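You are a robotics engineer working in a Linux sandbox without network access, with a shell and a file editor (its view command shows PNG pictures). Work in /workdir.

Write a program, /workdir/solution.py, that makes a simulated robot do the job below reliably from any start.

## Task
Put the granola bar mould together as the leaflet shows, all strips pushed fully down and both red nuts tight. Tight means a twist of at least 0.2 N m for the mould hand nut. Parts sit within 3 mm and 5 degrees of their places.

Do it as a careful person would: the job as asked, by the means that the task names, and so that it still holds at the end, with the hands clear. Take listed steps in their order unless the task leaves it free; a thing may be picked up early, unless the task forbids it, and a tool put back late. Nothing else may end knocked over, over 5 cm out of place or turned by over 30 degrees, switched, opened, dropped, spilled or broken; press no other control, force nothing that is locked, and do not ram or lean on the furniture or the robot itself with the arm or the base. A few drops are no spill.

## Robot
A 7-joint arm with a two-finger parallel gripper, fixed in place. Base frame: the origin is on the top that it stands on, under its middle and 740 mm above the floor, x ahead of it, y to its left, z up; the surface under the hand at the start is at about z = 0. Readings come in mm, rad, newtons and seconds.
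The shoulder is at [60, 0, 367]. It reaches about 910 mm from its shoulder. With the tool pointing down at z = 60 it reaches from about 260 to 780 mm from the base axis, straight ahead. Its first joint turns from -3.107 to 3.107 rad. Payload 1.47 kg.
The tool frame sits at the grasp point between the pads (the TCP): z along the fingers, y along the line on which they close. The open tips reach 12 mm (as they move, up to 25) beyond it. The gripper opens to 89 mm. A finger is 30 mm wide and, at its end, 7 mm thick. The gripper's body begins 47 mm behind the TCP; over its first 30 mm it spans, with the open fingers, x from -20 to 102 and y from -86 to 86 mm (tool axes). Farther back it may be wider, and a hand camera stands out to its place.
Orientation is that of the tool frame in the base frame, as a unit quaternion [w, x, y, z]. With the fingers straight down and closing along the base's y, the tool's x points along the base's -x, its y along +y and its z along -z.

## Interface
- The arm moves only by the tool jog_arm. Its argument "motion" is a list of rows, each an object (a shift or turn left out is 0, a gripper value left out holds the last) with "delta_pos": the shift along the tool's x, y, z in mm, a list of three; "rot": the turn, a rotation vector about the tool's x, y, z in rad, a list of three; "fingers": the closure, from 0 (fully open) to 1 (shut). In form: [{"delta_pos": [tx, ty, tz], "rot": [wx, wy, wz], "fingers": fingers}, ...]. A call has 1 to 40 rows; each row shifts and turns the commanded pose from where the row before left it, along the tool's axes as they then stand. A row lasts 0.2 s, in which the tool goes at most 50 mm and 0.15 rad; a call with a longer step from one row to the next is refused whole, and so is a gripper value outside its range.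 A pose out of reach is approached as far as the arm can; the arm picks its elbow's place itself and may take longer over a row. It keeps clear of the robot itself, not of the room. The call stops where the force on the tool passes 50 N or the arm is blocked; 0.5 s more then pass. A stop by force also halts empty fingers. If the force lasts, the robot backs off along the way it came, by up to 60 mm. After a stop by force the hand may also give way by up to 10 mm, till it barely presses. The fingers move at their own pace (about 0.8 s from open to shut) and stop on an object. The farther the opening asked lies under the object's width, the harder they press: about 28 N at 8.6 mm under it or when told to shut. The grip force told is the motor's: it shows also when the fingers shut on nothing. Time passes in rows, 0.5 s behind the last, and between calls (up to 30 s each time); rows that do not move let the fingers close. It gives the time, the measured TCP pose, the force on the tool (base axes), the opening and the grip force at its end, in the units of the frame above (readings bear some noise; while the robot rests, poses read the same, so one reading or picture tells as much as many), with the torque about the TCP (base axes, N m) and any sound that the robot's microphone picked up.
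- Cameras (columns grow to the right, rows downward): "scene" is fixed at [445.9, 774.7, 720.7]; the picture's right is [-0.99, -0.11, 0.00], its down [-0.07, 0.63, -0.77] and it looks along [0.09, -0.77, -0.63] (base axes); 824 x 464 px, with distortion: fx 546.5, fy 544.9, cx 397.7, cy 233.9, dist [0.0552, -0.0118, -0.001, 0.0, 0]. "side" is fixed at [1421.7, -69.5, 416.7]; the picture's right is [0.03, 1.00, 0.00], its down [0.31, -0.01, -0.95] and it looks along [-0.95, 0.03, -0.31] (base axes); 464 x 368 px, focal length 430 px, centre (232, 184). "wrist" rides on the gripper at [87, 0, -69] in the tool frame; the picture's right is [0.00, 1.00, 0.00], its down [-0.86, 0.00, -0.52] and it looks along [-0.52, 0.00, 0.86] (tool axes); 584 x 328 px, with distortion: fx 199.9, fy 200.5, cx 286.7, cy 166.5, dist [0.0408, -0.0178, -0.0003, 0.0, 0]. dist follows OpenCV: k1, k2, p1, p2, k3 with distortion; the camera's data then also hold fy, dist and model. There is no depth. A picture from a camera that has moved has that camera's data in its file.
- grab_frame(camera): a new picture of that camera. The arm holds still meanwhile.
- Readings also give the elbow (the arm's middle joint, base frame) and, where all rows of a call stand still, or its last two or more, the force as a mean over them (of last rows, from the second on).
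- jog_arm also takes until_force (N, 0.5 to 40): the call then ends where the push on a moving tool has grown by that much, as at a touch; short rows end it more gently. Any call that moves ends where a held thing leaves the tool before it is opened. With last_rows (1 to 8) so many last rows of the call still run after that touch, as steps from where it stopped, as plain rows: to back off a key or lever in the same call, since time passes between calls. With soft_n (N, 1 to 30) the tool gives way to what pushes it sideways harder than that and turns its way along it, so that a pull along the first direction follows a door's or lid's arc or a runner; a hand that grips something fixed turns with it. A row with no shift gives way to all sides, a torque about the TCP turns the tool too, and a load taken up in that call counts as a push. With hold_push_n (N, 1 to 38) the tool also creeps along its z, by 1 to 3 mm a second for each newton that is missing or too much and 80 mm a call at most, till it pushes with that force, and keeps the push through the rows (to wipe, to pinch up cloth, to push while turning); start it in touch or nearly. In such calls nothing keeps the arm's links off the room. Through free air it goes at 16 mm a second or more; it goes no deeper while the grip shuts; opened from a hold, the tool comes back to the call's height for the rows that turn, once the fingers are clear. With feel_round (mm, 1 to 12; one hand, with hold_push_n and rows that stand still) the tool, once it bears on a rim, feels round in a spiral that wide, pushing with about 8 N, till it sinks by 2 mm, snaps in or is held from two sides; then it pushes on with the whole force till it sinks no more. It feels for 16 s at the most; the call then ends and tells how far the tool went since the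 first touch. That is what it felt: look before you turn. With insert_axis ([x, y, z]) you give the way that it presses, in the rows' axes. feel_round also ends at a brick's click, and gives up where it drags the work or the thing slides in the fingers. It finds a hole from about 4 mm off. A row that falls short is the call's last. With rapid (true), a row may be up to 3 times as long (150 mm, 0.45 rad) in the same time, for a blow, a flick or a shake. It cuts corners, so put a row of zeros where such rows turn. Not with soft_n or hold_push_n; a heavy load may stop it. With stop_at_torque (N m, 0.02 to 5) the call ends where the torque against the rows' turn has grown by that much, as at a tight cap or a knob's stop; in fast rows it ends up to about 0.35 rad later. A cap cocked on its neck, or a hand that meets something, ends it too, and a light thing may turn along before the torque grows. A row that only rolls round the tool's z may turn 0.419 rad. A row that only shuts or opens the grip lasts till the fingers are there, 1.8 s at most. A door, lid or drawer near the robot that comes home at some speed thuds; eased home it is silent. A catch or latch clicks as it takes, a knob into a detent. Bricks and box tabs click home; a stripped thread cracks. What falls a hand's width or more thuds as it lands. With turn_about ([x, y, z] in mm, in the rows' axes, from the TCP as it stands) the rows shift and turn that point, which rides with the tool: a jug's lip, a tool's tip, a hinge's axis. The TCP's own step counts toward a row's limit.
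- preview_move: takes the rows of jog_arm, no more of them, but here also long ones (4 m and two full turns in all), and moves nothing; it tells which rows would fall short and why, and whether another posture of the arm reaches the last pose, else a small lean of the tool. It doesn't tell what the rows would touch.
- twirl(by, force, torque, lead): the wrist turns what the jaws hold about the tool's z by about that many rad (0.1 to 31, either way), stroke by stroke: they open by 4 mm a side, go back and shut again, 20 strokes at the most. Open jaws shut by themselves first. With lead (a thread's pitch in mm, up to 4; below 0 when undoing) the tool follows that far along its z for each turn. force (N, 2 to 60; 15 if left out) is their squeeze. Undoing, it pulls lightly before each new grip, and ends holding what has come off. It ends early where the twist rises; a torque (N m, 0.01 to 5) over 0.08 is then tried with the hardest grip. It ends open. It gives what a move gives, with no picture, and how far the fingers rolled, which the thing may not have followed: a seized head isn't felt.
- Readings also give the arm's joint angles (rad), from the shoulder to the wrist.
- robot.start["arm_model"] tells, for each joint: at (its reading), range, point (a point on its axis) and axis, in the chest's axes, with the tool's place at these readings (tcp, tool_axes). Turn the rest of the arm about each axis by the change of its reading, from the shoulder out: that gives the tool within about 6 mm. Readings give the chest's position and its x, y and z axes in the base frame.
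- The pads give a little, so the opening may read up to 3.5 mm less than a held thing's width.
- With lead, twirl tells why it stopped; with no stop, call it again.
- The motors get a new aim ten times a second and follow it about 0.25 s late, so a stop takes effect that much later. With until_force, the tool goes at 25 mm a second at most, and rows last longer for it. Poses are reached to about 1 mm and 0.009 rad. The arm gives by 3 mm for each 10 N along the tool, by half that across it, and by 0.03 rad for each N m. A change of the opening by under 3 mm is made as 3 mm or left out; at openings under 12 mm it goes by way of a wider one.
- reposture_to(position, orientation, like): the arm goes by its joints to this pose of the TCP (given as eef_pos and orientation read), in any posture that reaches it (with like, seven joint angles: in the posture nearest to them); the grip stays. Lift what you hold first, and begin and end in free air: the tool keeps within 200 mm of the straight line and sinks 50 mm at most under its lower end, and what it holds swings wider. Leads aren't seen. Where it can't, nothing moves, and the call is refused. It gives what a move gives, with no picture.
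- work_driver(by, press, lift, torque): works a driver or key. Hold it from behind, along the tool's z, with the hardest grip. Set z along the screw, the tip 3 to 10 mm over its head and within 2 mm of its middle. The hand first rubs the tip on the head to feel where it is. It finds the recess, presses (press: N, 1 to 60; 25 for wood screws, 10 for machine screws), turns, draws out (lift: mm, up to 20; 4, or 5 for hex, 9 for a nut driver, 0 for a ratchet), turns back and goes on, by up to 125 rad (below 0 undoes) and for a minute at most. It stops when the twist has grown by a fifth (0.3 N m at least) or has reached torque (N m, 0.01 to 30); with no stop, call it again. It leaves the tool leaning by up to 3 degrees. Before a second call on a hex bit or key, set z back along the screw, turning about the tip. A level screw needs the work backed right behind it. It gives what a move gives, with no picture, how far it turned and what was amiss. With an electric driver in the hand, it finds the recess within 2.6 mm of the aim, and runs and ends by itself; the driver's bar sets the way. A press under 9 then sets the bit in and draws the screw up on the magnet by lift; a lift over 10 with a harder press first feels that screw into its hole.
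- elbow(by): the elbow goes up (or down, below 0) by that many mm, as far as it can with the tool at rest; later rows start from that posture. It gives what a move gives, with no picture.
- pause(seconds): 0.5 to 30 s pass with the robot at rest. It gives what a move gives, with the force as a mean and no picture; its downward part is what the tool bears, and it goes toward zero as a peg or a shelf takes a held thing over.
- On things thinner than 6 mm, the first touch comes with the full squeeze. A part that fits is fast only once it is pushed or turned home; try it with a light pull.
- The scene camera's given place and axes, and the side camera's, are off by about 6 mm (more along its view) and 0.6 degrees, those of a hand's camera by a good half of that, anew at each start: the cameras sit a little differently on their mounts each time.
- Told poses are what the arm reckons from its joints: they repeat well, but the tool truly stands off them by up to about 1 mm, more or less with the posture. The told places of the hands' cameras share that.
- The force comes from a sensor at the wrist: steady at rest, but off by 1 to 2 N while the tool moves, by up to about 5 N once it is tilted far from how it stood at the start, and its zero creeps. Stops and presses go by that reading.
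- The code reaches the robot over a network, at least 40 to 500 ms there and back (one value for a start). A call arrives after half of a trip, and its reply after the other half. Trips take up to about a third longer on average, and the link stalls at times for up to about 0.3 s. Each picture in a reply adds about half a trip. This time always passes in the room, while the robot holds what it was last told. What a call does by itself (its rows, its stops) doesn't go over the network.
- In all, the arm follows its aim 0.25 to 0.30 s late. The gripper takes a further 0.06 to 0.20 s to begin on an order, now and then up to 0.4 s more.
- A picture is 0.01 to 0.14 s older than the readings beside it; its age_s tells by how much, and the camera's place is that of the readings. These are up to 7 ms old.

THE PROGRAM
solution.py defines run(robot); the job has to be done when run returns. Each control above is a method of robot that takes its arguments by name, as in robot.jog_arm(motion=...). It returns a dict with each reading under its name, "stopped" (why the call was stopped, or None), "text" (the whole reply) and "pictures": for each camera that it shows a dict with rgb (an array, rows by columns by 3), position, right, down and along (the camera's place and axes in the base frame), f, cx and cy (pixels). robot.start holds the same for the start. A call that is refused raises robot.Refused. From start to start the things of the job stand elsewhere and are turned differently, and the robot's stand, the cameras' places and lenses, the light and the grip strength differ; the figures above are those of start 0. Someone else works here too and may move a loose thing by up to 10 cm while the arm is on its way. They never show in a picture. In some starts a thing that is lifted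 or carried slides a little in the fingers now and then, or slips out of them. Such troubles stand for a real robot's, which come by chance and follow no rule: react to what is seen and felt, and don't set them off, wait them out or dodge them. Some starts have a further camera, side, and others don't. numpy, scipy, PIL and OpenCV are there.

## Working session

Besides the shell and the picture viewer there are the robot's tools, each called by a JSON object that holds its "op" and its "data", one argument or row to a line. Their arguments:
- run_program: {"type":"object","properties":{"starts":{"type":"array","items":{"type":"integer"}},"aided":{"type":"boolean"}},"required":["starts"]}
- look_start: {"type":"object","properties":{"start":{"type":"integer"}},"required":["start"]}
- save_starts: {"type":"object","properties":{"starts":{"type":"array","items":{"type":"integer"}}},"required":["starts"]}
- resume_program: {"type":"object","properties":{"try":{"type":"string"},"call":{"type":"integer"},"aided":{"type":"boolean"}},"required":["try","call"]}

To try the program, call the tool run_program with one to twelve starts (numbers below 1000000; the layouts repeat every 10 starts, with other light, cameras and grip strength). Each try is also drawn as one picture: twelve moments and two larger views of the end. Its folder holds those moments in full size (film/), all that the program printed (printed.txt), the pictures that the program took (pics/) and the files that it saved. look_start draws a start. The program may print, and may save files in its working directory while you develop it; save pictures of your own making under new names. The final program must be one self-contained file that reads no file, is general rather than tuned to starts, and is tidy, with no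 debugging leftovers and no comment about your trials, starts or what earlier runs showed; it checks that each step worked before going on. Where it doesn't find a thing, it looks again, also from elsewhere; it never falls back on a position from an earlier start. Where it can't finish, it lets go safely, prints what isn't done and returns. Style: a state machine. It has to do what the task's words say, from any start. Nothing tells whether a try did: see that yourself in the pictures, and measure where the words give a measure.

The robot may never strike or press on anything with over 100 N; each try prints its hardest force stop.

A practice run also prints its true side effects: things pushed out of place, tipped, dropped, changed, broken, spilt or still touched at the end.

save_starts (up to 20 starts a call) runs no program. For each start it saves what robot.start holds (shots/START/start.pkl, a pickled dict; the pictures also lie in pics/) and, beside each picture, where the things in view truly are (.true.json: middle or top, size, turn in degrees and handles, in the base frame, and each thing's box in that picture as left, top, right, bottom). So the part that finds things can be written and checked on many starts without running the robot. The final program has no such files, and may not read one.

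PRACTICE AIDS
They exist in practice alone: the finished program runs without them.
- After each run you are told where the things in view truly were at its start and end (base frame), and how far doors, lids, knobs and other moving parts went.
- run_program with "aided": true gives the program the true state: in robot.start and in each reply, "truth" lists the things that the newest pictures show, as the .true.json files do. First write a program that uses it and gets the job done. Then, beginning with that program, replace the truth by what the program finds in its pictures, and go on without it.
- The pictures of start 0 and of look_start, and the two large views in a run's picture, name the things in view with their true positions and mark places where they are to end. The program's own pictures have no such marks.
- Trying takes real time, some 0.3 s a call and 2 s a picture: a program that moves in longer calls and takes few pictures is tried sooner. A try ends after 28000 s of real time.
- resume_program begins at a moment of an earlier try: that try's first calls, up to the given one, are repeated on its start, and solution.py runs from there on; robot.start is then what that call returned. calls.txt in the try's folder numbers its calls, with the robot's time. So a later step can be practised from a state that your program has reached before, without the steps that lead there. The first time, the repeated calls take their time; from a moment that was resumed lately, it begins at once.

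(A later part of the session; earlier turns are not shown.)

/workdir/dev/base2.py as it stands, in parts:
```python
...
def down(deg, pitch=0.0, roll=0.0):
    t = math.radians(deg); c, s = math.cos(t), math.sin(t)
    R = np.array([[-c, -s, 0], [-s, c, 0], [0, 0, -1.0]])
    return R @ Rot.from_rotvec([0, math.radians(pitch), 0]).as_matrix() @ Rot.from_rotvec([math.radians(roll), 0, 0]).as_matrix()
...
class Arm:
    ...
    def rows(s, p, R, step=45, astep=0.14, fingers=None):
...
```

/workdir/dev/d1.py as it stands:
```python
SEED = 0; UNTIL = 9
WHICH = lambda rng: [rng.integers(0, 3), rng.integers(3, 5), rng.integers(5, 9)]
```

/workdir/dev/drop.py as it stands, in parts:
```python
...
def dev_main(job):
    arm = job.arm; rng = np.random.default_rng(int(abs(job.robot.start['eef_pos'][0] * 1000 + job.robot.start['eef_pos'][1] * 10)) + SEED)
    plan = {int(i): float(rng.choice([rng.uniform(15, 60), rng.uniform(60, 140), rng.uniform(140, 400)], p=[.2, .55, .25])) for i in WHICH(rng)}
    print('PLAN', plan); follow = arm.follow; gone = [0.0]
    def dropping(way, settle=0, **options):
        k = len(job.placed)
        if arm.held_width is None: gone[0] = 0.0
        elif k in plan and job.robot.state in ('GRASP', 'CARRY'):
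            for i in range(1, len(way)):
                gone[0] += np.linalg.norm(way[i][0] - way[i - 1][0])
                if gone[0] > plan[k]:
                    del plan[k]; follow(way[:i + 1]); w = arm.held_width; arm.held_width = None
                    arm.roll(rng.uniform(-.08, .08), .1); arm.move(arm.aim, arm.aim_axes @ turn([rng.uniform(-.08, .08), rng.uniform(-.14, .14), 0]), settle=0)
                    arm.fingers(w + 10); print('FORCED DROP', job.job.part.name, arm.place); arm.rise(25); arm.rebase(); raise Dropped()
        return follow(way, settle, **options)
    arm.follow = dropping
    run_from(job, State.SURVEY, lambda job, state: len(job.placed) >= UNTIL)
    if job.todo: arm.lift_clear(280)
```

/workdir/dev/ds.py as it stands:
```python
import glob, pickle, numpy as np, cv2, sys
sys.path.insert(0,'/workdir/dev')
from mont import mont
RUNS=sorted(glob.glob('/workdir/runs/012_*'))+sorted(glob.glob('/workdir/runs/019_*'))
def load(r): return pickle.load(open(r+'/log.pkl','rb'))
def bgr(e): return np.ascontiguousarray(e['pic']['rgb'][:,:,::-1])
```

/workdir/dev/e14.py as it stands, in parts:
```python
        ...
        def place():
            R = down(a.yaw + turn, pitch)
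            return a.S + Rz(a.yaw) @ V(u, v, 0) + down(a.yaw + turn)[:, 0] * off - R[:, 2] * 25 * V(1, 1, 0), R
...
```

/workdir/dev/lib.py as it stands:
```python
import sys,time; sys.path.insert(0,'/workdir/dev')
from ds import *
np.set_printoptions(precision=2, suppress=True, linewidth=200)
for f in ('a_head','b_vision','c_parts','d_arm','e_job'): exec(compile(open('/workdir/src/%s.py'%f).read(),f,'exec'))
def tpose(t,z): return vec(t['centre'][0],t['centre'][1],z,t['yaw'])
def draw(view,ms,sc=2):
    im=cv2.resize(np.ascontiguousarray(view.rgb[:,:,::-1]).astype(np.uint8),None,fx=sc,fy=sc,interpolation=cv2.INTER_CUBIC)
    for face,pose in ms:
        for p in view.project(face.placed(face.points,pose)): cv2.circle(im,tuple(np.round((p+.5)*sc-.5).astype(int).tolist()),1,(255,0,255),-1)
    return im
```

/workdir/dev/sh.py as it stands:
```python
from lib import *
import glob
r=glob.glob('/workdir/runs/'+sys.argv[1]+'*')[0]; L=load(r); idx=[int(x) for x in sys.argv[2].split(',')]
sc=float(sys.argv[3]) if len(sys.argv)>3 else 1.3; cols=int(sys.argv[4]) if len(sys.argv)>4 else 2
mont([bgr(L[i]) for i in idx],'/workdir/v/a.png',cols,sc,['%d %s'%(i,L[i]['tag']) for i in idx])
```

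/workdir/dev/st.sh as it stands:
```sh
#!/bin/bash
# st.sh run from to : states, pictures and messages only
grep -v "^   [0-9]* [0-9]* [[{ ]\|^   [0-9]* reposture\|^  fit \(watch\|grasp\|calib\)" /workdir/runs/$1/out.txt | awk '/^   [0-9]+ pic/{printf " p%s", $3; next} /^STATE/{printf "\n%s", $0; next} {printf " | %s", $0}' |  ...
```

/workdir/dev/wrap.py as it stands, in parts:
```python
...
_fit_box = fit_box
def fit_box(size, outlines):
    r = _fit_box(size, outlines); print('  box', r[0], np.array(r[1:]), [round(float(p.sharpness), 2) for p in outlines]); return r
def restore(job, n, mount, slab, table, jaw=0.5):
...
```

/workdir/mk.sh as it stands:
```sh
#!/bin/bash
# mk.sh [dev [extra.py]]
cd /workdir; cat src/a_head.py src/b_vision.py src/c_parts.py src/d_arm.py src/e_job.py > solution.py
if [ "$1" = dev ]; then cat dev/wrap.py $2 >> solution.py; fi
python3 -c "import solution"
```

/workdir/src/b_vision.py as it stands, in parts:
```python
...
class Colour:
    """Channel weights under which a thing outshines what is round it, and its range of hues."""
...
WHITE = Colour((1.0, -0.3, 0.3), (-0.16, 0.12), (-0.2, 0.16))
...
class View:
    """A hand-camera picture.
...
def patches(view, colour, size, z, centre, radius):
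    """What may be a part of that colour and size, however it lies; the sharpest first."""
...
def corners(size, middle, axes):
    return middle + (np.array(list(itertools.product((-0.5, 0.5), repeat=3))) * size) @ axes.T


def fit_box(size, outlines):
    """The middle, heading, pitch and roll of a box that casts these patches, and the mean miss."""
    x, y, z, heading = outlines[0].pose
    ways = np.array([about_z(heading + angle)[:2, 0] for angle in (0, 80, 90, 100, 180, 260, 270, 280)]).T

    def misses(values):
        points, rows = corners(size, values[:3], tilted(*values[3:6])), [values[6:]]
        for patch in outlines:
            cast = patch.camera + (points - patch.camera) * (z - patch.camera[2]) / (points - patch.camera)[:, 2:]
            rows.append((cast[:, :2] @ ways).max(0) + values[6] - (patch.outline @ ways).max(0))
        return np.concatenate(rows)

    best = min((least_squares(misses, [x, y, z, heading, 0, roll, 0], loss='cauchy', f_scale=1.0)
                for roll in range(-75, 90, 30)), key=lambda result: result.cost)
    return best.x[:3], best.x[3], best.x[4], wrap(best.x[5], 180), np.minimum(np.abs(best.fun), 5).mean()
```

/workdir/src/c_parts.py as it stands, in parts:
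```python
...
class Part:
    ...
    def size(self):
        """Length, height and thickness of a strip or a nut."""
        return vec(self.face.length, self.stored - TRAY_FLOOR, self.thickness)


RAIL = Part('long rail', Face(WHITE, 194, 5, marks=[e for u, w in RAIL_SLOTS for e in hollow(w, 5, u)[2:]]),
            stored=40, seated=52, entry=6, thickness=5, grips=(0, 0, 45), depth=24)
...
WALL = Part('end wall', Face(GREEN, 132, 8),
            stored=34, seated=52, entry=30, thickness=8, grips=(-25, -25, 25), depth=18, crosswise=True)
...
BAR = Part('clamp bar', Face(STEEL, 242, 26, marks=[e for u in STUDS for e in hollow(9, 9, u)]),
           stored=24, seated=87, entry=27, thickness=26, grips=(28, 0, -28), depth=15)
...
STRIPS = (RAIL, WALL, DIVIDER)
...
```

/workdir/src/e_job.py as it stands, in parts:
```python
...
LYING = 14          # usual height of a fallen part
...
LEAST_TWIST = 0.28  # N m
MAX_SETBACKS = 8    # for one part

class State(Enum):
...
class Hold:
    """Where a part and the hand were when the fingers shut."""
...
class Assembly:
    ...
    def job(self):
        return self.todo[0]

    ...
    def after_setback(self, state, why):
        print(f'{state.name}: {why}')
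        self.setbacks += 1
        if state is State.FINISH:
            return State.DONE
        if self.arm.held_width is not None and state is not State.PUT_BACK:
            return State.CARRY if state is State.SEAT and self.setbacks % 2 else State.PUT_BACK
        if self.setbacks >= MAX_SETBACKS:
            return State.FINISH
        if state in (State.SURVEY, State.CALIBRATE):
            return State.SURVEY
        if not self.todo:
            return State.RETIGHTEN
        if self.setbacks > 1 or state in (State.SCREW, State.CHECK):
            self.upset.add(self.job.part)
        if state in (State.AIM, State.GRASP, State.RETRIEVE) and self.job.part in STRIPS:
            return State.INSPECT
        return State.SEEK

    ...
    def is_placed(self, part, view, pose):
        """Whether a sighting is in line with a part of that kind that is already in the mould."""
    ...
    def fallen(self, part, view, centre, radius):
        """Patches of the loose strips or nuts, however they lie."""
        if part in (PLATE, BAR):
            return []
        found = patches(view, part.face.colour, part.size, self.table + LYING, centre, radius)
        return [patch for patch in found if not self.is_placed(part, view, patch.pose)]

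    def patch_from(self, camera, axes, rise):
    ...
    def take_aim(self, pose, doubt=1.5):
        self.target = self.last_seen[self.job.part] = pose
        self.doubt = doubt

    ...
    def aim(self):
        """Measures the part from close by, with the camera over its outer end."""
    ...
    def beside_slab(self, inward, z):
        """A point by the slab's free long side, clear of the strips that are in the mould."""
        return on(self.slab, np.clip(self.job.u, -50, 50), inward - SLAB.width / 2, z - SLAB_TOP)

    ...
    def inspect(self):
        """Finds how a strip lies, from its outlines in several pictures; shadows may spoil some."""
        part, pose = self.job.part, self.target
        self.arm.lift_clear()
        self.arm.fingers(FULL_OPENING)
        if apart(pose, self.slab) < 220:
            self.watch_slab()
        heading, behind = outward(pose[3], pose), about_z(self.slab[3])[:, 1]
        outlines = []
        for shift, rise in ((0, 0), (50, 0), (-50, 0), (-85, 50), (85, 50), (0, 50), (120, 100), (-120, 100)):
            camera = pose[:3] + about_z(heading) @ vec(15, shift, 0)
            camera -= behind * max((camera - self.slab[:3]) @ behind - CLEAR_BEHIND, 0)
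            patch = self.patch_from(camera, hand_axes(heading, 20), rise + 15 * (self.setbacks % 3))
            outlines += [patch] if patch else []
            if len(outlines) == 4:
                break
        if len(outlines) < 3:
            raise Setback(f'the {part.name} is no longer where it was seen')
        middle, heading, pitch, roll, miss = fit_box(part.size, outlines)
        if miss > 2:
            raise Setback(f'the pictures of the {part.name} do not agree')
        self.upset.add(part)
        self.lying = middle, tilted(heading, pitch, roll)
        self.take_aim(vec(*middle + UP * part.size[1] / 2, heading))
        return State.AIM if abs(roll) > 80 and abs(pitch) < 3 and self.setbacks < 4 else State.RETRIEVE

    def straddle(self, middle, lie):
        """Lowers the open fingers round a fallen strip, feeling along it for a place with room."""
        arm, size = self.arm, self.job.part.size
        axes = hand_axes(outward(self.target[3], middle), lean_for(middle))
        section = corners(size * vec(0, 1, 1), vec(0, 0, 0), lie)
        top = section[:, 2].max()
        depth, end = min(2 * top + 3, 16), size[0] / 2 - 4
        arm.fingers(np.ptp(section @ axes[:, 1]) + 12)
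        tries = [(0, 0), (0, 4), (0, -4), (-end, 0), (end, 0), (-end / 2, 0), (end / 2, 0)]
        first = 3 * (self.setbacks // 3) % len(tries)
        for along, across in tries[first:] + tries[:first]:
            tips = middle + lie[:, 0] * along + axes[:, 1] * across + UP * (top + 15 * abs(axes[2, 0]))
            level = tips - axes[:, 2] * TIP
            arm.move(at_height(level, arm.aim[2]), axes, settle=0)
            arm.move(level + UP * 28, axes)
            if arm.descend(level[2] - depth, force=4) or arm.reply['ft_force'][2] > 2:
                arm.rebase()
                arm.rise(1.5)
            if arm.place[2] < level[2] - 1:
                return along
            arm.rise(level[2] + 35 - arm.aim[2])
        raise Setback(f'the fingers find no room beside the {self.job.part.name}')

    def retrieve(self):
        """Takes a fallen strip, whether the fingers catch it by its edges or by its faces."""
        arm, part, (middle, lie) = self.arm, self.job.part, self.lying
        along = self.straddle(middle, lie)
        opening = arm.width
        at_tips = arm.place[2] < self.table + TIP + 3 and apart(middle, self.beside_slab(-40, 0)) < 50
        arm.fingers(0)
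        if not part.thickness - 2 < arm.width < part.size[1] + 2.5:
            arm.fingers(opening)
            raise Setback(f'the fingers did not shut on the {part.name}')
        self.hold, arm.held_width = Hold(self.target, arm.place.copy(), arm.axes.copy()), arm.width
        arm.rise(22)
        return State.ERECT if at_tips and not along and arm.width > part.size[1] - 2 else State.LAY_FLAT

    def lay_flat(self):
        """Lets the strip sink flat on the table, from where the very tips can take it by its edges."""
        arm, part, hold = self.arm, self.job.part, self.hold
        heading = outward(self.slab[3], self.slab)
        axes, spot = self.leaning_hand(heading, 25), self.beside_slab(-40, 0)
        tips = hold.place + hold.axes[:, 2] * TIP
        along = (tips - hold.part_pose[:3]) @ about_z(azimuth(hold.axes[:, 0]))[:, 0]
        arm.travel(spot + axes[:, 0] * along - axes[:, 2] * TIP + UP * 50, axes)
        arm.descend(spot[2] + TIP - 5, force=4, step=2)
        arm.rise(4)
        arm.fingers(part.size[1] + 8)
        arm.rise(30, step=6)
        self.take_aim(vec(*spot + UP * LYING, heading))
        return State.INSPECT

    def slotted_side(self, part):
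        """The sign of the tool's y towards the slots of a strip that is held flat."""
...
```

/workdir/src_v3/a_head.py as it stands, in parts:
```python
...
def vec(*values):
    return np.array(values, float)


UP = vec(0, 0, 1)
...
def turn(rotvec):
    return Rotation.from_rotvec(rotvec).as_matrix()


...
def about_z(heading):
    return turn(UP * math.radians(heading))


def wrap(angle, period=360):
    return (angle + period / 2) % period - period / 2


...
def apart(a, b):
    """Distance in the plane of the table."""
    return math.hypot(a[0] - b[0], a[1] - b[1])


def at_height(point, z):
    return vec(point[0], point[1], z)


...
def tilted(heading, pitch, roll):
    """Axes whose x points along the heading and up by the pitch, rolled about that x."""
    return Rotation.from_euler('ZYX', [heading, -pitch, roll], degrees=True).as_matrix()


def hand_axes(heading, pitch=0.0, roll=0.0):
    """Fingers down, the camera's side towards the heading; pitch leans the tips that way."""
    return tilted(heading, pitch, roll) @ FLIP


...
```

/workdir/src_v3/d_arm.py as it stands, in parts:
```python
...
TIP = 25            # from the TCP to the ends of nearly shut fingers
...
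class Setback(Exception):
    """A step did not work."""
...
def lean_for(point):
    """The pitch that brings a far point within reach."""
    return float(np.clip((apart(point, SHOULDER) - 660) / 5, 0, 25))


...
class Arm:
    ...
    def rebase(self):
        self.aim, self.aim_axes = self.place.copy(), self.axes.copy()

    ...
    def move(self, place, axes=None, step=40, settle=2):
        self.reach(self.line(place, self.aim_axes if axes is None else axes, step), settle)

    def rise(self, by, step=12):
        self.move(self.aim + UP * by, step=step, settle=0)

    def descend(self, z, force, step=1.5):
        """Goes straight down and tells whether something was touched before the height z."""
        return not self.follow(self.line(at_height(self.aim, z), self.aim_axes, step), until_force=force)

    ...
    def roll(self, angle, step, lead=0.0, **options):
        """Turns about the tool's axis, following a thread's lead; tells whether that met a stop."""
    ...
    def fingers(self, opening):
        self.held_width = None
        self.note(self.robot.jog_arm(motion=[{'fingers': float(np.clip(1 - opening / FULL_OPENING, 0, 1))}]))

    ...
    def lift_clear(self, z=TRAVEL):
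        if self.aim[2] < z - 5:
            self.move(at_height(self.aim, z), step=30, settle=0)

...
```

```bash
cd /workdir; awk '/STATE RETRIEVE long rail call 241/,/STATE INSPECT/' runs/032_start40/out.txt | cut -c1-110 ; awk '/STATE RETRIEVE long rail call 272/,/STATE INSPECT/' runs/032_start40/out.txt | cut -c1-110; dev/st.sh 032_start46 | cut -c1-190 | sed -n '45,75p'; cd dev; python3 sh.py 032_start46 49,51,52,53
```

```text
STATE RETRIEVE long rail call 241 
   242 1  [454.3, -22.3, 209.6] F [-0.4, -0.2, 0.1] Tz 0.02 w 48.3 t 387.0 J [  6  -9  -6 153 -35  26  75]  
   243 5  [610.3, -57.1, 209.4] F [-0.3, -0.3, 0.0] Tz 0.0 w 48.3 t 388.8 J [  0  23  -7 106   3  50  37]  
   244 6  [610.6, -58.2, 60.5] F [-0.6, 0.0, 0.3] Tz 0.0 w 48.3 t 390.7 J [ -1  41  -5 108   6  32  36]  
   245 26 {'until_force': 4} [610.7, -58.1, 22.5] F [-0.4, -0.5, 1.9] Tz 0.02 w 48.3 t 396.5 J [ -1  46  -5 10
   246 1  [611.2, -58.3, 23.8] F [-0.2, -0.5, 3.4] Tz 0.0 w 36.1 t 398.1 J [ -1  46  -5 106   6  29  35]  
   247 2  [610.3, -58.3, 43.6] F [-0.5, -0.4, -0.4] Tz 0.0 w 36.1 t 399.1 J [ -1  43  -5 107   6  30  35]  
STATE LAY_FLAT long rail call 247 
   248 5  [610.3, -58.2, 179.0] F [-0.4, -0.2, -0.3] Tz 0.0 w 36.1 t 400.8 J [  1  26  -7 108   4  46  37]  
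   249 6  [617.5, -50.1, 179.6] F [-0.3, -0.2, 0.3] Tz 0.01 w 36.1 t 402.7 J [ 10  41 -12  83 -10  74  49]  
   250 5  [617.8, -50.7, 71.1] F [-0.3, -0.2, 0.2] Tz 0.01 w 36.1 t 404.4 J [ 10  52 -11  83  -9  64  51]  
   251 27 {'until_force': 4} [617.2, -51.2, 31.3] F [-0.4, -0.3, 1.3] Tz 0.04 w 36.1 t 409.5 J [  9  58 -11  8
   252 1  [617.1, -51.4, 35.5] F [-0.6, -0.3, 0.3] Tz 0.02 w 36.1 t 410.4 J [  9  57 -11  82  -9  61  52]  
   253 1  [617.3, -51.3, 35.5] F [-0.4, -0.4, 0.5] Tz 0.01 w 43.9 t 412.1 J [  9  57 -11  82  -9  61  52]  
   254 5  [617.3, -51.4, 65.0] F [-0.2, 0.0, 0.3] Tz 0.01 w 43.9 t 413.7 J [ 10  53 -12  83  -9  63  51]  
STATE INSPECT long rail call 254 [543.87   7.9   12.9  -44.86]
STATE RETRIEVE long rail call 272 
   273 1  [454.0, -22.1, 209.6] F [-0.9, 0.2, 0.1] Tz 0.03 w 48.8 t 438.8 J [  7 -10  -7 153 -36  26  76]  
   274 5  [610.2, -56.7, 209.7] F [-0.9, -0.2, -0.2] Tz 0.01 w 48.8 t 440.4 J [  1  23  -8 107   4  50  35]  
   275 6  [610.3, -58.2, 60.6] F [-0.4, -0.3, 0.0] Tz 0.0 w 48.8 t 442.4 J [  0  40  -6 108   7  32  33]  
   276 26 {'until_force': 4} [611.0, -58.0, 27.0] F [-0.3, -0.2, 0.6] Tz 0.0 w 48.8 t 448.1 J [ -1  45  -5 106
   277 1  [611.0, -58.0, 29.0] F [-0.2, -0.2, 0.0] Tz 0.01 w 48.8 t 449.0 J [ -1  45  -5 106   8  29  33]  
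   278 1  [611.0, -58.0, 28.9] F [-0.8, -0.1, 1.2] Tz 0.0 w 0.0 t 450.5 J [ -1  45  -5 106   8  29  33]  
   279 1  [610.5, -57.7, 28.5] F [-0.5, -0.1, -0.1] Tz 0.0 w 48.3 t 452.0 J [ -1  45  -5 106   8  29  33]  
RETRIEVE: the fingers did not shut on the long rail
STATE INSPECT long rail call 279 [543.29   7.06  20.93 136.05]
45: INSPECT end wall call 315 [ 734.66 -219.9 44.64 128.93] p57 p58 p59 p60 | box [ 738.61 -217.45 19.34] [128.53 -1.47 71.87 1.36] [0.36, 0.22, 0.29, 0.25]
46: RETRIEVE end wall call 332 
47: LAY_FLAT end wall call 338 
48: INSPECT end wall call 345 [509.54 43.29 13.5 -44.9 ] p61 p62 p63 p64 p65 | box [509.57 45.96 6.96] [129.18 -0.25 12.29 0.41] [0.09, 0.11, 0.08, 0.07]
49: RETRIEVE end wall call 363 
50: LAY_FLAT end wall call 370 
51: INSPECT end wall call 377 [509.61 43.37 13.5 -44.89] p66 p67 p68 p69 p70 | box [507.45 43.56 7.5 ] [135.72 -0.39 9.02 0.41] [0.09, 0.11, 0.08, 0.07]
52: RETRIEVE end wall call 395 
53: LAY_FLAT end wall call 402 
54: INSPECT end wall call 409 [509.53 43.3 13.5 -44.89] p71 p72 p73 p74 p75 | box [506.87 40.47 7.88] [136.73 -0.5 11.08 0.42] [0.09, 0.12, 0.08, 0.06]
55: RETRIEVE end wall call 427 
56: LAY_FLAT end wall call 433 
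57: INSPECT end wall call 440 [509.56 43.36 13.5 -44.9 ] p76 p77 p78 p79 p80 | box [507.41 41.77 7.09] [137.03 -0.21 -9.74 0.36] [0.09, 0.12, 0.08, 0.06]
58: RETRIEVE end wall call 458 
59: LAY_FLAT end wall call 465 
60: INSPECT end wall call 472 [509.48 43.43 13.5 -44.89] p81 p82 p83 p84 p85 | box [509.06 42.53 7.08] [136.16 0.52 -10.64 0.45] [0.09, 0.12, 0.08, 0.07]
61: RETRIEVE end wall call 490 
62: LAY_FLAT end wall call 497 
63: INSPECT end wall call 504 [509.4 43.31 13.5 -44.89] p86 p87 p88 p89 p90 | box [505.05 38.51 7.11] [138.38 -0.37 -10.53 0.37] [0.1, 0.11, 0.09, 0.07]
64: RETRIEVE end wall call 522 
65: LAY_FLAT end wall call 529 
66: INSPECT end wall call 536 [509.52 43.41 13.5 -44.88] p91 p92 p93 p94 p95 | box [508.21 42.66 7.36] [134.63 -0.61 13.32 0.53] [0.1, 0.12, 0.08, 0.06]
67: RETRIEVE end wall call 554 
68: LAY_FLAT end wall call 560 
69: INSPECT end wall call 567 [509.52 43.4 13.5 -44.89] p96 p97 p98 p99 p100 | box [509.1 42.52 6.42] [135.47 0.33 -10.52 0.41] [0.09, 0.11, 0.08, 0.06]
70: RETRIEVE end wall call 585 
71: LAY_FLAT end wall call 592 
72: INSPECT end wall call 599 [509.48 43.33 13.5 -44.88] p101 p102 p103 p104 p105 | box [508.26 41.44 6.98] [136.68 -1.42 11.76 0.42] [0.09, 0.12, 0.08, 0.06]
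73: RETRIEVE end wall call 617 
74: LAY_FLAT end wall call 623 
75: INSPECT end wall call 630 [509.59 43.43 13.5 -44.88] p106 p107 p108 p109 p110 | box [510.33 45.7 7.33] [135.64 -0.11 -11.04 0.34] [0.09, 0.12, 0.09, 0.07]
```

View /workdir/v/a.png

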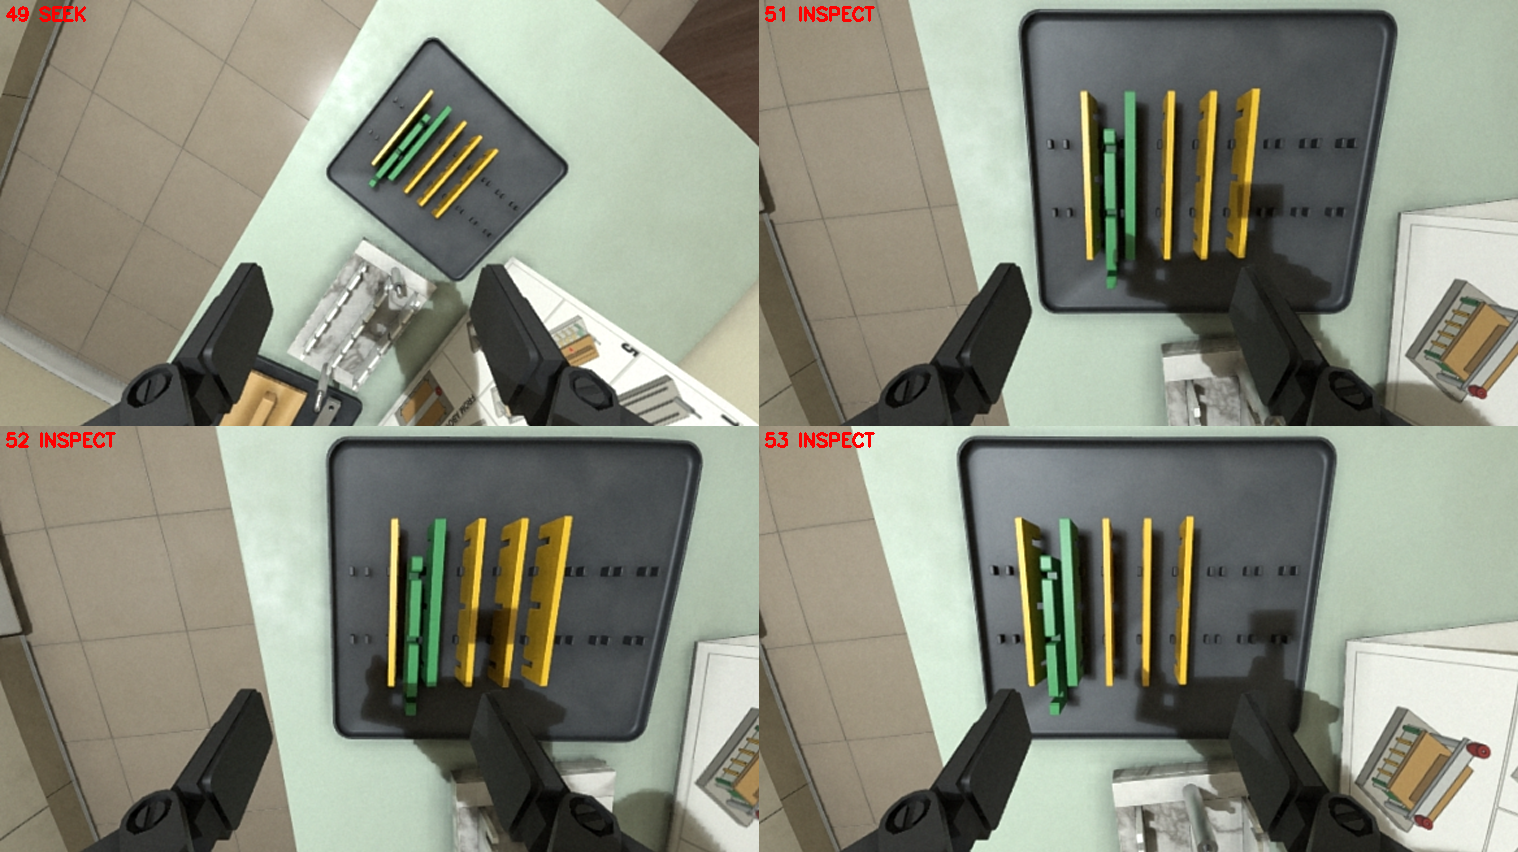

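```bash
cd /workdir/dev; cat > t10.py <<'EOF'
from lib import *
import collections
W={'white':(1,-.3,.3),'m3':(2,-2.5,1.5),'b1':(.3,-.5,1.2),'b2':(.8,-1.2,1.4),'blue':(0,0,1)}
S=collections.defaultdict(lambda: np.zeros(4,int)); FP=collections.defaultdict(list)
for run in ('032_start40','032_start42','032_start44','032_start46'):
    L=load('/workdir/runs/'+run); seen=set()
    for i,e in enumerate(L[:100]):
        if e['tag'] not in ('SEEK','INSPECT'): continue
        R=[t for t in e['truth'] if t['name']=='long rail']
        T=[t for t in R if t['tilt']>15]
        if not T: continue
        t=T[0]; key=(e['tag'],tuple(np.round(np.array(t['centre'])/12)),tuple(np.round(e['p']/20)))
        if key in seen: continue
        seen.add(key); v=View(e['pic'], e['mount']); o=''
        if e['tag']=='INSPECT' and apart(t['centre'],v.place)>150: continue
        for k,w in W.items():
            P=patches(v,Colour(w,WHITE.red,WHITE.blue),RAIL.size,14,*((v.place,420) if e['tag']=='SEEK' else (vec(*t['centre']),177)))
            ok=any(apart(p.pose,t['centre'])<30 for p in P); j=0 if e['tag']=='SEEK' else 2
            S[k][j]+=ok; S[k][j+1]+=1; o+='x' if ok else '.'
            FP[k]+=[tuple(np.round(p.pose[:2]/10).astype(int).tolist()) for p in P if all(apart(p.pose,r['centre'])>=30 for r in R)]
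        if '.' in o: print(run[-2:],i,e['tag'],t['centre'],t['tilt'],o,end=' | ')
    del L
print(); 
for k in W: print(k,S[k],len(FP[k]),sorted(set(FP[k]))[:14])
EOF
time python3 t10.py; python3 sh.py 032_start42 30,31,32,45
```

```text
40 20 SEEK [552.0, -348.0, 9.0] 113 xx.x. | 40 21 INSPECT [552.0, -348.0, 9.0] 113 ..... | 40 22 INSPECT [552.0, -348.0, 9.0] 113 ..... | 40 29 INSPECT [563.0, -330.0, 15.0] 96 ..... | 40 32 INSPECT [563.0, -330.0, 15.0] 96 ..... | 40 35 INSPECT [509.0, -355.0, 3.0] 90 ..... | 40 36 INSPECT [509.0, -355.0, 3.0] 90 ..... | 40 39 INSPECT [509.0, -355.0, 3.0] 90 ..... | 40 40 INSPECT [509.0, -355.0, 3.0] 90 ..... | 40 41 INSPECT [509.0, -355.0, 3.0] 90 ..... | 40 43 INSPECT [546.0, 8.0, 3.0] 90 ..... | 40 48 INSPECT [543.0, 6.0, 3.0] 90 ..... | 40 53 INSPECT [602.0, -55.0, 3.0] 90 ..... | 40 54 INSPECT [602.0, -55.0, 3.0] 90 ..... | 40 55 INSPECT [602.0, -55.0, 3.0] 90 ..... | 40 56 INSPECT [602.0, -55.0, 3.0] 90 ..... | 40 63 INSPECT [602.0, -55.0, 3.0] 90 ..... | 40 69 INSPECT [610.0, -52.0, 3.0] 90 ..... | 40 74 INSPECT [542.0, 7.0, 3.0] 90 ..... | 40 79 INSPECT [544.0, 7.0, 3.0] 90 ..... | 42 12 SEEK [699.0, -285.0, 26.0] 138 xx.x. | 42 16 SEEK [699.0, -285.0, 26.0] 138 xxxx. | 42 26 SEEK [699.0, -285.0, 26.0] 138 ..... | 42 30 SEEK [699.0, -285.0, 26.0] 138 .x... | 42 33 SEEK [699.0, -285.0, 26.0] 138 ..... | 42 34 SEEK [699.0, -285.0, 26.0] 138 ..... | 42 39 SEEK [699.0, -285.0, 26.0] 138 ..... | 42 40 SEEK [699.0, -285.0, 26.0] 138 ..... | 42 48 INSPECT [699.0, -285.0, 26.0] 138 .xxx. | 42 50 INSPECT [550.0, 15.0, 3.0] 90 ..... | 44 26 SEEK [646.0, -292.0, 16.0] 90 ..... | 46 22 SEEK [667.0, -252.0, 37.0] 90 ..... | 46 32 INSPECT [667.0, -252.0, 37.0] 90 .x..x | 46 33 INSPECT [667.0, -252.0, 37.0] 90 .xxxx | 46 37 INSPECT [541.0, 4.0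, 3.0] 90 ..... | 
white [14 22 64 88] 12 [(21, 10), (23, 7), (24, 10), (46, -4), (46, -3), (47, -5), (47, -4), (50, -2), (58, -35), (59, -35)]
m3 [15 22 67 88] 16 [(-5, -4), (22, 8), (22, 9), (23, 7), (24, 10), (46, -12), (46, -4), (47, -4), (50, -2)]
b1 [12 22 66 88] 18 [(-5, -4), (21, 10), (23, 6), (23, 7), (24, 10), (25, 10), (45, -3), (46, -4), (46, -3), (47, -4), (50, -2), (58, -34), (59, -35)]
b2 [14 22 66 88] 22 [(-5, -4), (21, 10), (23, 7), (24, 10), (46, -4), (46, -3), (47, -4), (50, -2), (58, -34), (59, -35)]
blue [11 22 66 88] 22 [(-5, -4), (13, 8), (22, 10), (23, 7), (24, 6), (24, 10), (46, -4), (46, -3), (47, -5), (47, -4), (50, -2), (58, -34), (59, -35)]
real	0m24.224s
user	0m23.088s
sys	0m5.808s
```

View /workdir/v/a.png

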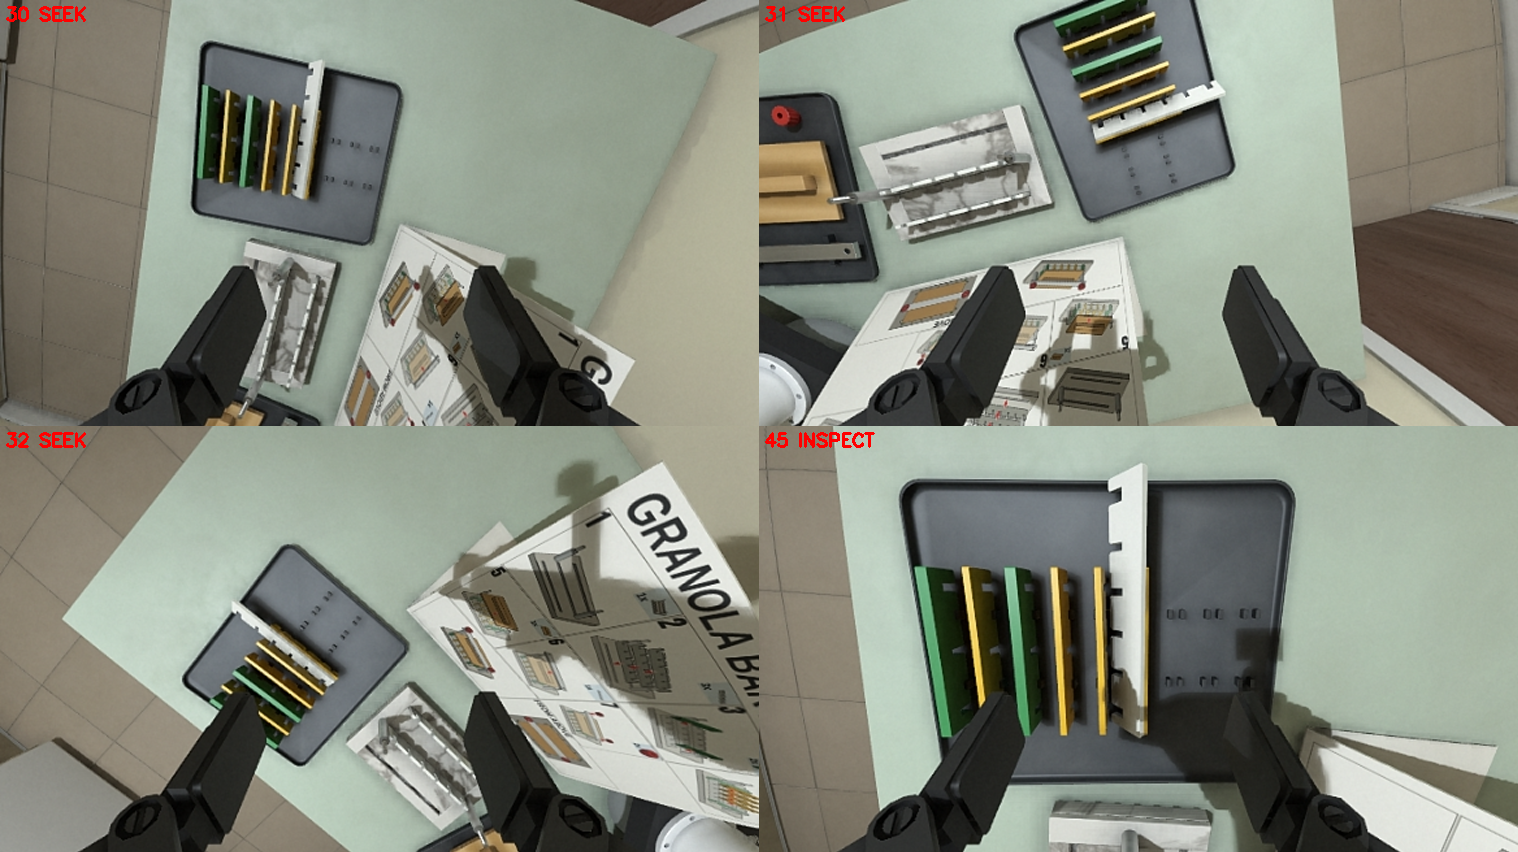

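```bash
cd /workdir/dev; python3 - <<'EOF'
from lib import *
L=load('/workdir/runs/032_start40'); last={}
for i,e in enumerate(L[:60]):
    for t in e['truth']:
        if 'parts tray' in t['name'] or 'leaflet' in t['name'] or (t['name']=='end wall' and t['centre'][0]>765):
            if last.get(t['name'])!=(t['centre'],t['yaw']): print(i,e['n'],e['tag'],t['name'],t['centre'],t['yaw']); last[t['name']]=(t['centre'],t['yaw'])
EOF
sed -n '/^   133 /,/^   144 /p' ../runs/032_start40/out.txt | cut -c1-100; sed -n '/^   169 /,/^   175 /p' ../runs/032_start40/out.txt | cut -c1-100;  python3 sh.py 032_start40 23,27
```

```text
0 5 SURVEY end wall [779.0, -174.0, 19.0] 132.0
0 5 SURVEY bar mould leaflet [283.0, -246.0, 133.0] 137.0
2 9 SURVEY bar mould parts tray [687.0, -257.0, 7.0] 132.0
27 149 SEEK end wall [776.0, -177.0, 19.0] 132.0
27 149 SEEK bar mould leaflet [282.0, -248.0, 133.0] 137.0
27 149 SEEK bar mould parts tray [684.0, -261.0, 7.0] 132.0
34 180 SEEK end wall [814.0, -217.0, 19.0] 120.0
34 180 SEEK bar mould leaflet [240.0, -261.0, 133.0] 126.0
34 180 SEEK bar mould parts tray [707.0, -279.0, 7.0] 120.0
   133 1  [538.9, -299.6, 184.8] F [-0.5, 0.0, -0.2] Tz 0.03 w 47.1 t 232.4 J [-13  21 -18 124   0  
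   134 3  [552.1, -347.2, 185.3] F [-0.2, -0.1, -0.3] Tz 0.01 w 47.1 t 233.8 J [-25  35 -12  93   9 
   135 6  [552.3, -347.5, 60.5] F [-0.1, 0.2, -0.2] Tz 0.01 w 47.1 t 235.6 J [-27  48 -10  94  12  3
   136 30 {'until_force': 4} [552.5, -348.1, 35.1] F [-0.5, -0.5, 0.1] Tz 0.02 w 47.1 t 240.3 J [-27
   137 1  [552.8, -348.1, 36.3] F [-0.3, -0.3, -0.4] Tz 0.01 w 47.1 t 241.2 J [-27  51  -9  92  12  
   138 3  [552.1, -347.5, 66.9] F [0.0, -0.4, 0.0] Tz 0.01 w 47.1 t 242.5 J [-27  47 -10  94  11  40
   139 1  [548.5, -350.0, 67.6] F [0.1, 0.1, -0.1] Tz 0.01 w 47.1 t 243.4 J [-27  47 -10  94  11  40
   140 3  [548.8, -350.0, 60.8] F [-0.3, 0.2, 0.0] Tz 0.0 w 47.1 t 244.7 J [-27  48 -10  94  12  39 
   141 30 {'until_force': 4} [549.4, -350.9, 27.1] F [0.6, -0.4, 0.7] Tz -0.01 w 47.1 t 250.5 J [-28
   142 1  [548.8, -349.6, 28.1] F [0.3, -0.2, 0.0] Tz 0.0 w 47.1 t 251.4 J [-28  52  -9  93  12  36 
   143 1  [553.8, -352.8, 38.9] F [0.4, 0.6, 13.1] Tz -0.1 w 16.1 t 252.7 J [-27  51 -10  92  12  37
   144 2  [548.7, -349.8, 50.1] F [-0.2, -0.2, -0.4] Tz 0.0 w 5.3 t 253.8 J [-27  49 -10  94  12  38
   169 1  [549.9, -286.3, 199.9] F [-0.7, 0.4, 0.3] Tz 0.03 w 48.8 t 281.6 J [ -7  21 -21 120 -12  2
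   170 3  [563.1, -328.6, 199.8] F [-0.1, -0.1, -0.3] Tz 0.01 w 48.8 t 282.9 J [-24  33 -11  93   7 
   171 6  [562.4, -328.7, 70.4] F [-0.3, -0.3, -0.1] Tz 0.01 w 48.8 t 284.8 J [-27  46  -7  94   8  
   172 28 {'until_force': 4} [563.1, -329.6, 28.3] F [-0.1, -0.4, -0.1] Tz 0.01 w 48.8 t 291.1 J [-2
   173 1  [563.1, -328.9, 28.6] F [-0.3, -0.2, 0.1] Tz 0.25 w 38.4 t 292.3 J [-27  52  -7  93   9  3
   174 2  [561.2, -328.4, 49.8] F [-0.2, -0.8, -4.6] Tz -0.01 w 36.1 t 293.4 J [-26  49  -8  93   8 
STATE LAY_FLAT long rail call 174 
   175 5  [562.7, -328.5, 156.3] F [-0.3, -0.3, -0.3] Tz 0.01 w 0.0 t 294.9 J [-26  37  -9  95   7  
```

View /workdir/v/a.png

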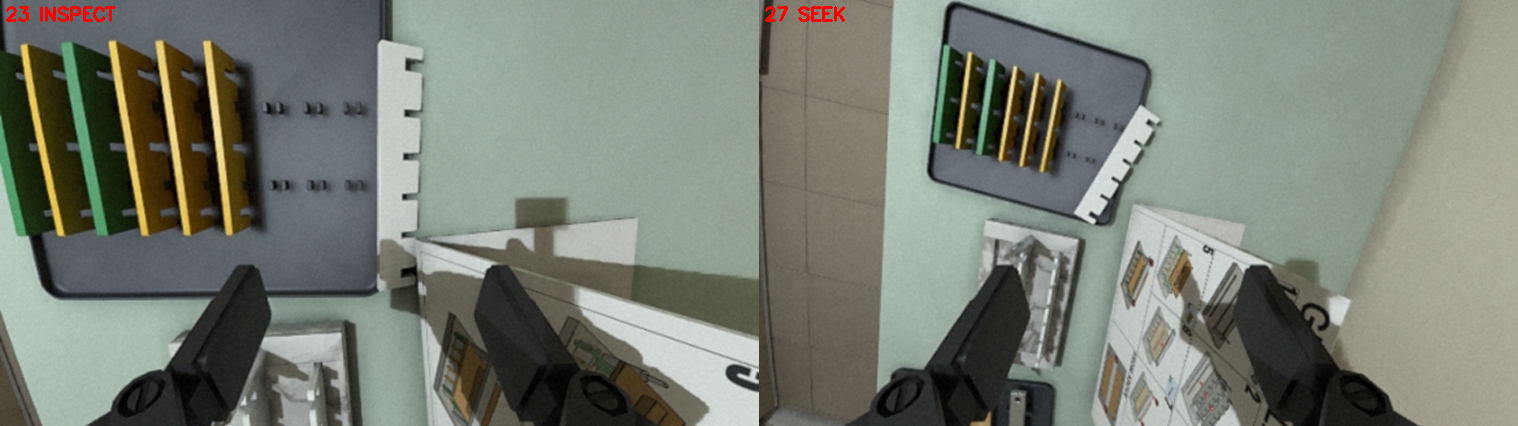

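```bash
cd /workdir; python3 - <<'EOF'
def sub(f, a, b, n=1):
    s=open(f).read(); assert s.count(a)==n, (f,a,s.count(a)); open(f,'w').write(s.replace(a,b))
B='src/b_vision.py'; E='src/e_job.py'; C='src/c_parts.py'
sub(B,'''def fit_box(size, outlines):''','''def fit_box(size, outlines, heading):''')
sub(B,'''    x, y, z, heading = outlines[0].pose
''','''    x, y, z = outlines[0].pose[:3]
    heading += wrap(outlines[0].pose[3] - heading, 180)
''')
sub(B,'''        points, rows = corners(size, values[:3], tilted(*values[3:6])), [values[6:]]''','''        points, rows = corners(size, values[:3], tilted(*values[3:6])), []''')
sub(B,'''            rows.append((cast[:, :2] @ ways).max(0) + values[6] - (patch.outline @ ways).max(0))''','''            rows.append((cast[:, :2] @ ways).max(0) + math.tanh(values[6]) - (patch.outline @ ways).max(0))''')
sub(E,'''fit_box(part.size, outlines)''','''fit_box(part.size, outlines, heading)''')
sub(E,'''        return [patch for patch in found if not self.is_placed(part, view, patch.pose)]
''','''        if part is RAIL:        # the slab's marble and the steel bar are just as pale
            bar = self.last_seen.get(BAR, self.slab)
            found = [patch for patch in found if apart(patch.pose, self.slab) > 85 and apart(patch.pose, bar) > 85]
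        return [patch for patch in found if not self.is_placed(part, view, patch.pose)]
''')
sub(E,"MAX_SETBACKS = 8    # for one part","MAX_SETBACKS = 12   # for one part")
sub(E,'''            return State.CARRY if state is State.SEAT and self.setbacks % 2 else State.PUT_BACK
''','''            if state is not State.SEAT or self.setbacks >= MAX_SETBACKS:
                return State.PUT_BACK
            if self.setbacks % 2:
                return State.CARRY
            # A strip that has fallen may stand upside down.
            return State.LAY_FLAT if self.job.part in self.upset.intersection(STRIPS) else State.PUT_BACK
''')
s=open(E).read()
a=s.index('    def straddle(self'); b=s.index('    def lay_flat')
s=s[:a]+'''    def straddle(self, middle, lie):
        """Lowers the open fingers round a fallen strip, feeling along it for a place with room."""
        arm, part, side = self.arm, self.job.part, about_z(self.target[3])[:, 1]
        section = corners(part.size * vec(0, 1, 1), vec(0, 0, 0), lie)
        top, centre, end = section[:, 2].max(), (0, -12, 12)[self.setbacks % 3], part.size[0] / 2 - 4
        arm.fingers(np.ptp(section @ side) + 12)
        for along, across in ((centre, 0), (centre, 4), (centre, -4), (-end, 0), (end, 0)):
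            tips = middle + lie[:, 0] * along + side * across + UP * top
            axes = hand_axes(self.target[3], lean_for(tips))
            level = tips + UP * 15 * abs(axes[2, 0]) - axes[:, 2] * TIP
            arm.move(at_height(level, arm.aim[2]), axes, settle=0)
            arm.move(level + UP * 28, axes)
            if arm.descend(level[2] - min(2 * top + 3, 16), force=4) or arm.reply['ft_force'][2] > 2:
                arm.rebase()
                arm.rise(1.5)
            if arm.place[2] < level[2] - 2:
                return along
            arm.rise(level[2] + 35 - arm.aim[2])
        raise Setback(f'the fingers find no room beside the {part.name}')

    def retrieve(self):
        """Takes a fallen strip, whether the fingers catch it by its edges or by its faces."""
        arm, part, (middle, lie) = self.arm, self.job.part, self.lying
        along = self.straddle(middle, lie)
        start, opening, unloaded = arm.aim.copy(), arm.width, arm.reply['ft_force'][2]
        for higher in (4, 8, 12):
            arm.fingers(0)
            arm.move(arm.aim + UP * 7, step=3)
            if arm.reply['ft_force'][2] > unloaded - 2:
                break
            arm.move(arm.aim - UP * 7, step=3)      # the pads have caught the tray as well
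            arm.fingers(opening)
            arm.move(start + UP * higher)
        if not part.thickness - 2 < arm.width < part.size[1] + 2.5:
            arm.fingers(opening)
            raise Setback(f'the fingers did not shut on the {part.name}')
        self.hold, arm.held_width = Hold(self.target, start, arm.axes.copy()), arm.width
        arm.rise(15)
        on_bench = start[2] < self.table + TIP + 3 and apart(middle, self.beside_slab(-40, 0)) < 50
        return State.ERECT if on_bench and abs(along) < 20 and arm.width > part.size[1] - 2 else State.LAY_FLAT

'''+s[b:]
open(E,'w').write(s)
sub(E,'''        self.take_aim(vec(*spot + UP * LYING, heading))
        return State.INSPECT
''','''        self.take_aim(vec(*spot + UP * LYING, heading))
        self.setbacks += 1
        return State.INSPECT if self.setbacks < MAX_SETBACKS else State.FINISH
''')
sub('dev/wrap.py','''def fit_box(size, outlines):
    r = _fit_box(size, outlines)''','''def fit_box(size, outlines, heading):
    r = _fit_box(size, outlines, heading)''')
sub('dev/drop.py',"    if job.todo: arm.lift_clear(280)\n","")
sub('dev/drop.py',"p=[.2, .55, .25]","p=[.2, .7, .1]")
sub('dev/drop.py',"arm.roll(rng.uniform(-.08, .08), .1); arm.move(arm.aim, arm.aim_axes @ turn([rng.uniform(-.08, .08), rng.uniform(-.14, .14), 0]), settle=0)","arm.move(arm.aim, arm.aim_axes @ turn([rng.uniform(-.03, .03), rng.uniform(-.1, .1), 0]), settle=0)")
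EOF
./mk.sh dev "dev/drop.py dev/d1.py"; cd dev; cat > t11.py <<'EOF'
from lib import *
def go(run,part,idx):
    L=load('/workdir/runs/'+run); O=[]
    for i in idx:
        e=L[i]; v=View(e['pic'], e['mount']); T=[t for t in e['truth'] if t['name'].endswith(part.name) and t['tilt']>15]
        if not T: continue
        t=min(T,key=lambda t:apart(t['centre'],v.place))
        P=[p for p in patches(v,part.face.colour,part.size,13.3,vec(*t['centre']),part.size[0]/2+80) if apart(p.pose,t['centre'])<50]
        O+=P[:1]
    r=fit_box(part.size,O,-45); print(run[-2:],idx[0],len(O),r[0],np.array(r[1:]),'true',t['centre'],t['yaw'],t['tilt'])
go('032_start40',RAIL,range(21,27));go('032_start40',RAIL,range(28,34));go('032_start40',RAIL,range(35,43));go('032_start40',RAIL,range(44,48));go('032_start42',RAIL,range(45,50));go('032_start44',RAIL,range(31,35));go('032_start46',RAIL,range(31,37));go('032_start46',WALL,range(62,66));go('032_start46',WALL,range(67,71))
EOF
python3 t11.py
```

```text
40 21 4 [ 548.8  -344.81    1.7 ] [-47.57   8.15  38.29   1.37] true [552.0, -348.0, 9.0] 132.0 113
40 28 4 [ 562.93 -329.43   12.52] [-65.35  -2.02  -8.54   0.18] true [563.0, -330.0, 15.0] 115.0 96
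40 35 3 [ 506.94 -356.     -8.21] [-55.22   6.82   5.84   0.82] true [509.0, -355.0, 3.0] 123.0 90
40 44 4 [545.82   8.5    3.28] [-45.85   0.4   -3.17   0.43] true [546.0, 8.0, 3.0] 134.0 90
42 45 4 [ 700.54 -285.26   20.56] [-41.32   3.61 -51.15   1.48] true [699.0, -285.0, 26.0] 139.0 138
44 31 4 [ 645.51 -291.37   14.69] [-41.31   1.9   10.39   0.99] true [646.0, -292.0, 16.0] 139.0 90
46 31 4 [ 666.44 -249.54   35.53] [-27.2    1.58   5.58   1.53] true [667.0, -252.0, 37.0] 153.0 90
46 62 4 [509.4   46.07   6.66] [-51.04   1.43  11.27   0.35] true [509.0, 45.0, 4.0] 129.0 90
46 67 4 [507.33  43.71   6.79] [-44.22   0.93  -7.28   0.4 ] true [507.0, 43.0, 4.0] 136.0 90
```

```bash
cd /workdir; python3 - <<'EOF'
def sub(f, a, b, n=1):
    s=open(f).read(); assert s.count(a)==n, (f,a,s.count(a)); open(f,'w').write(s.replace(a,b))
E='src/e_job.py'
sub(E,'''        arm.fingers(np.ptp(section @ side) + 12)
''','''        middle[2] = max(middle[2], self.table + top)
        arm.fingers(np.ptp(section @ side) + 12)
''')
EOF
./mk.sh dev "dev/drop.py dev/d1.py"
```

```text
(no output)
```

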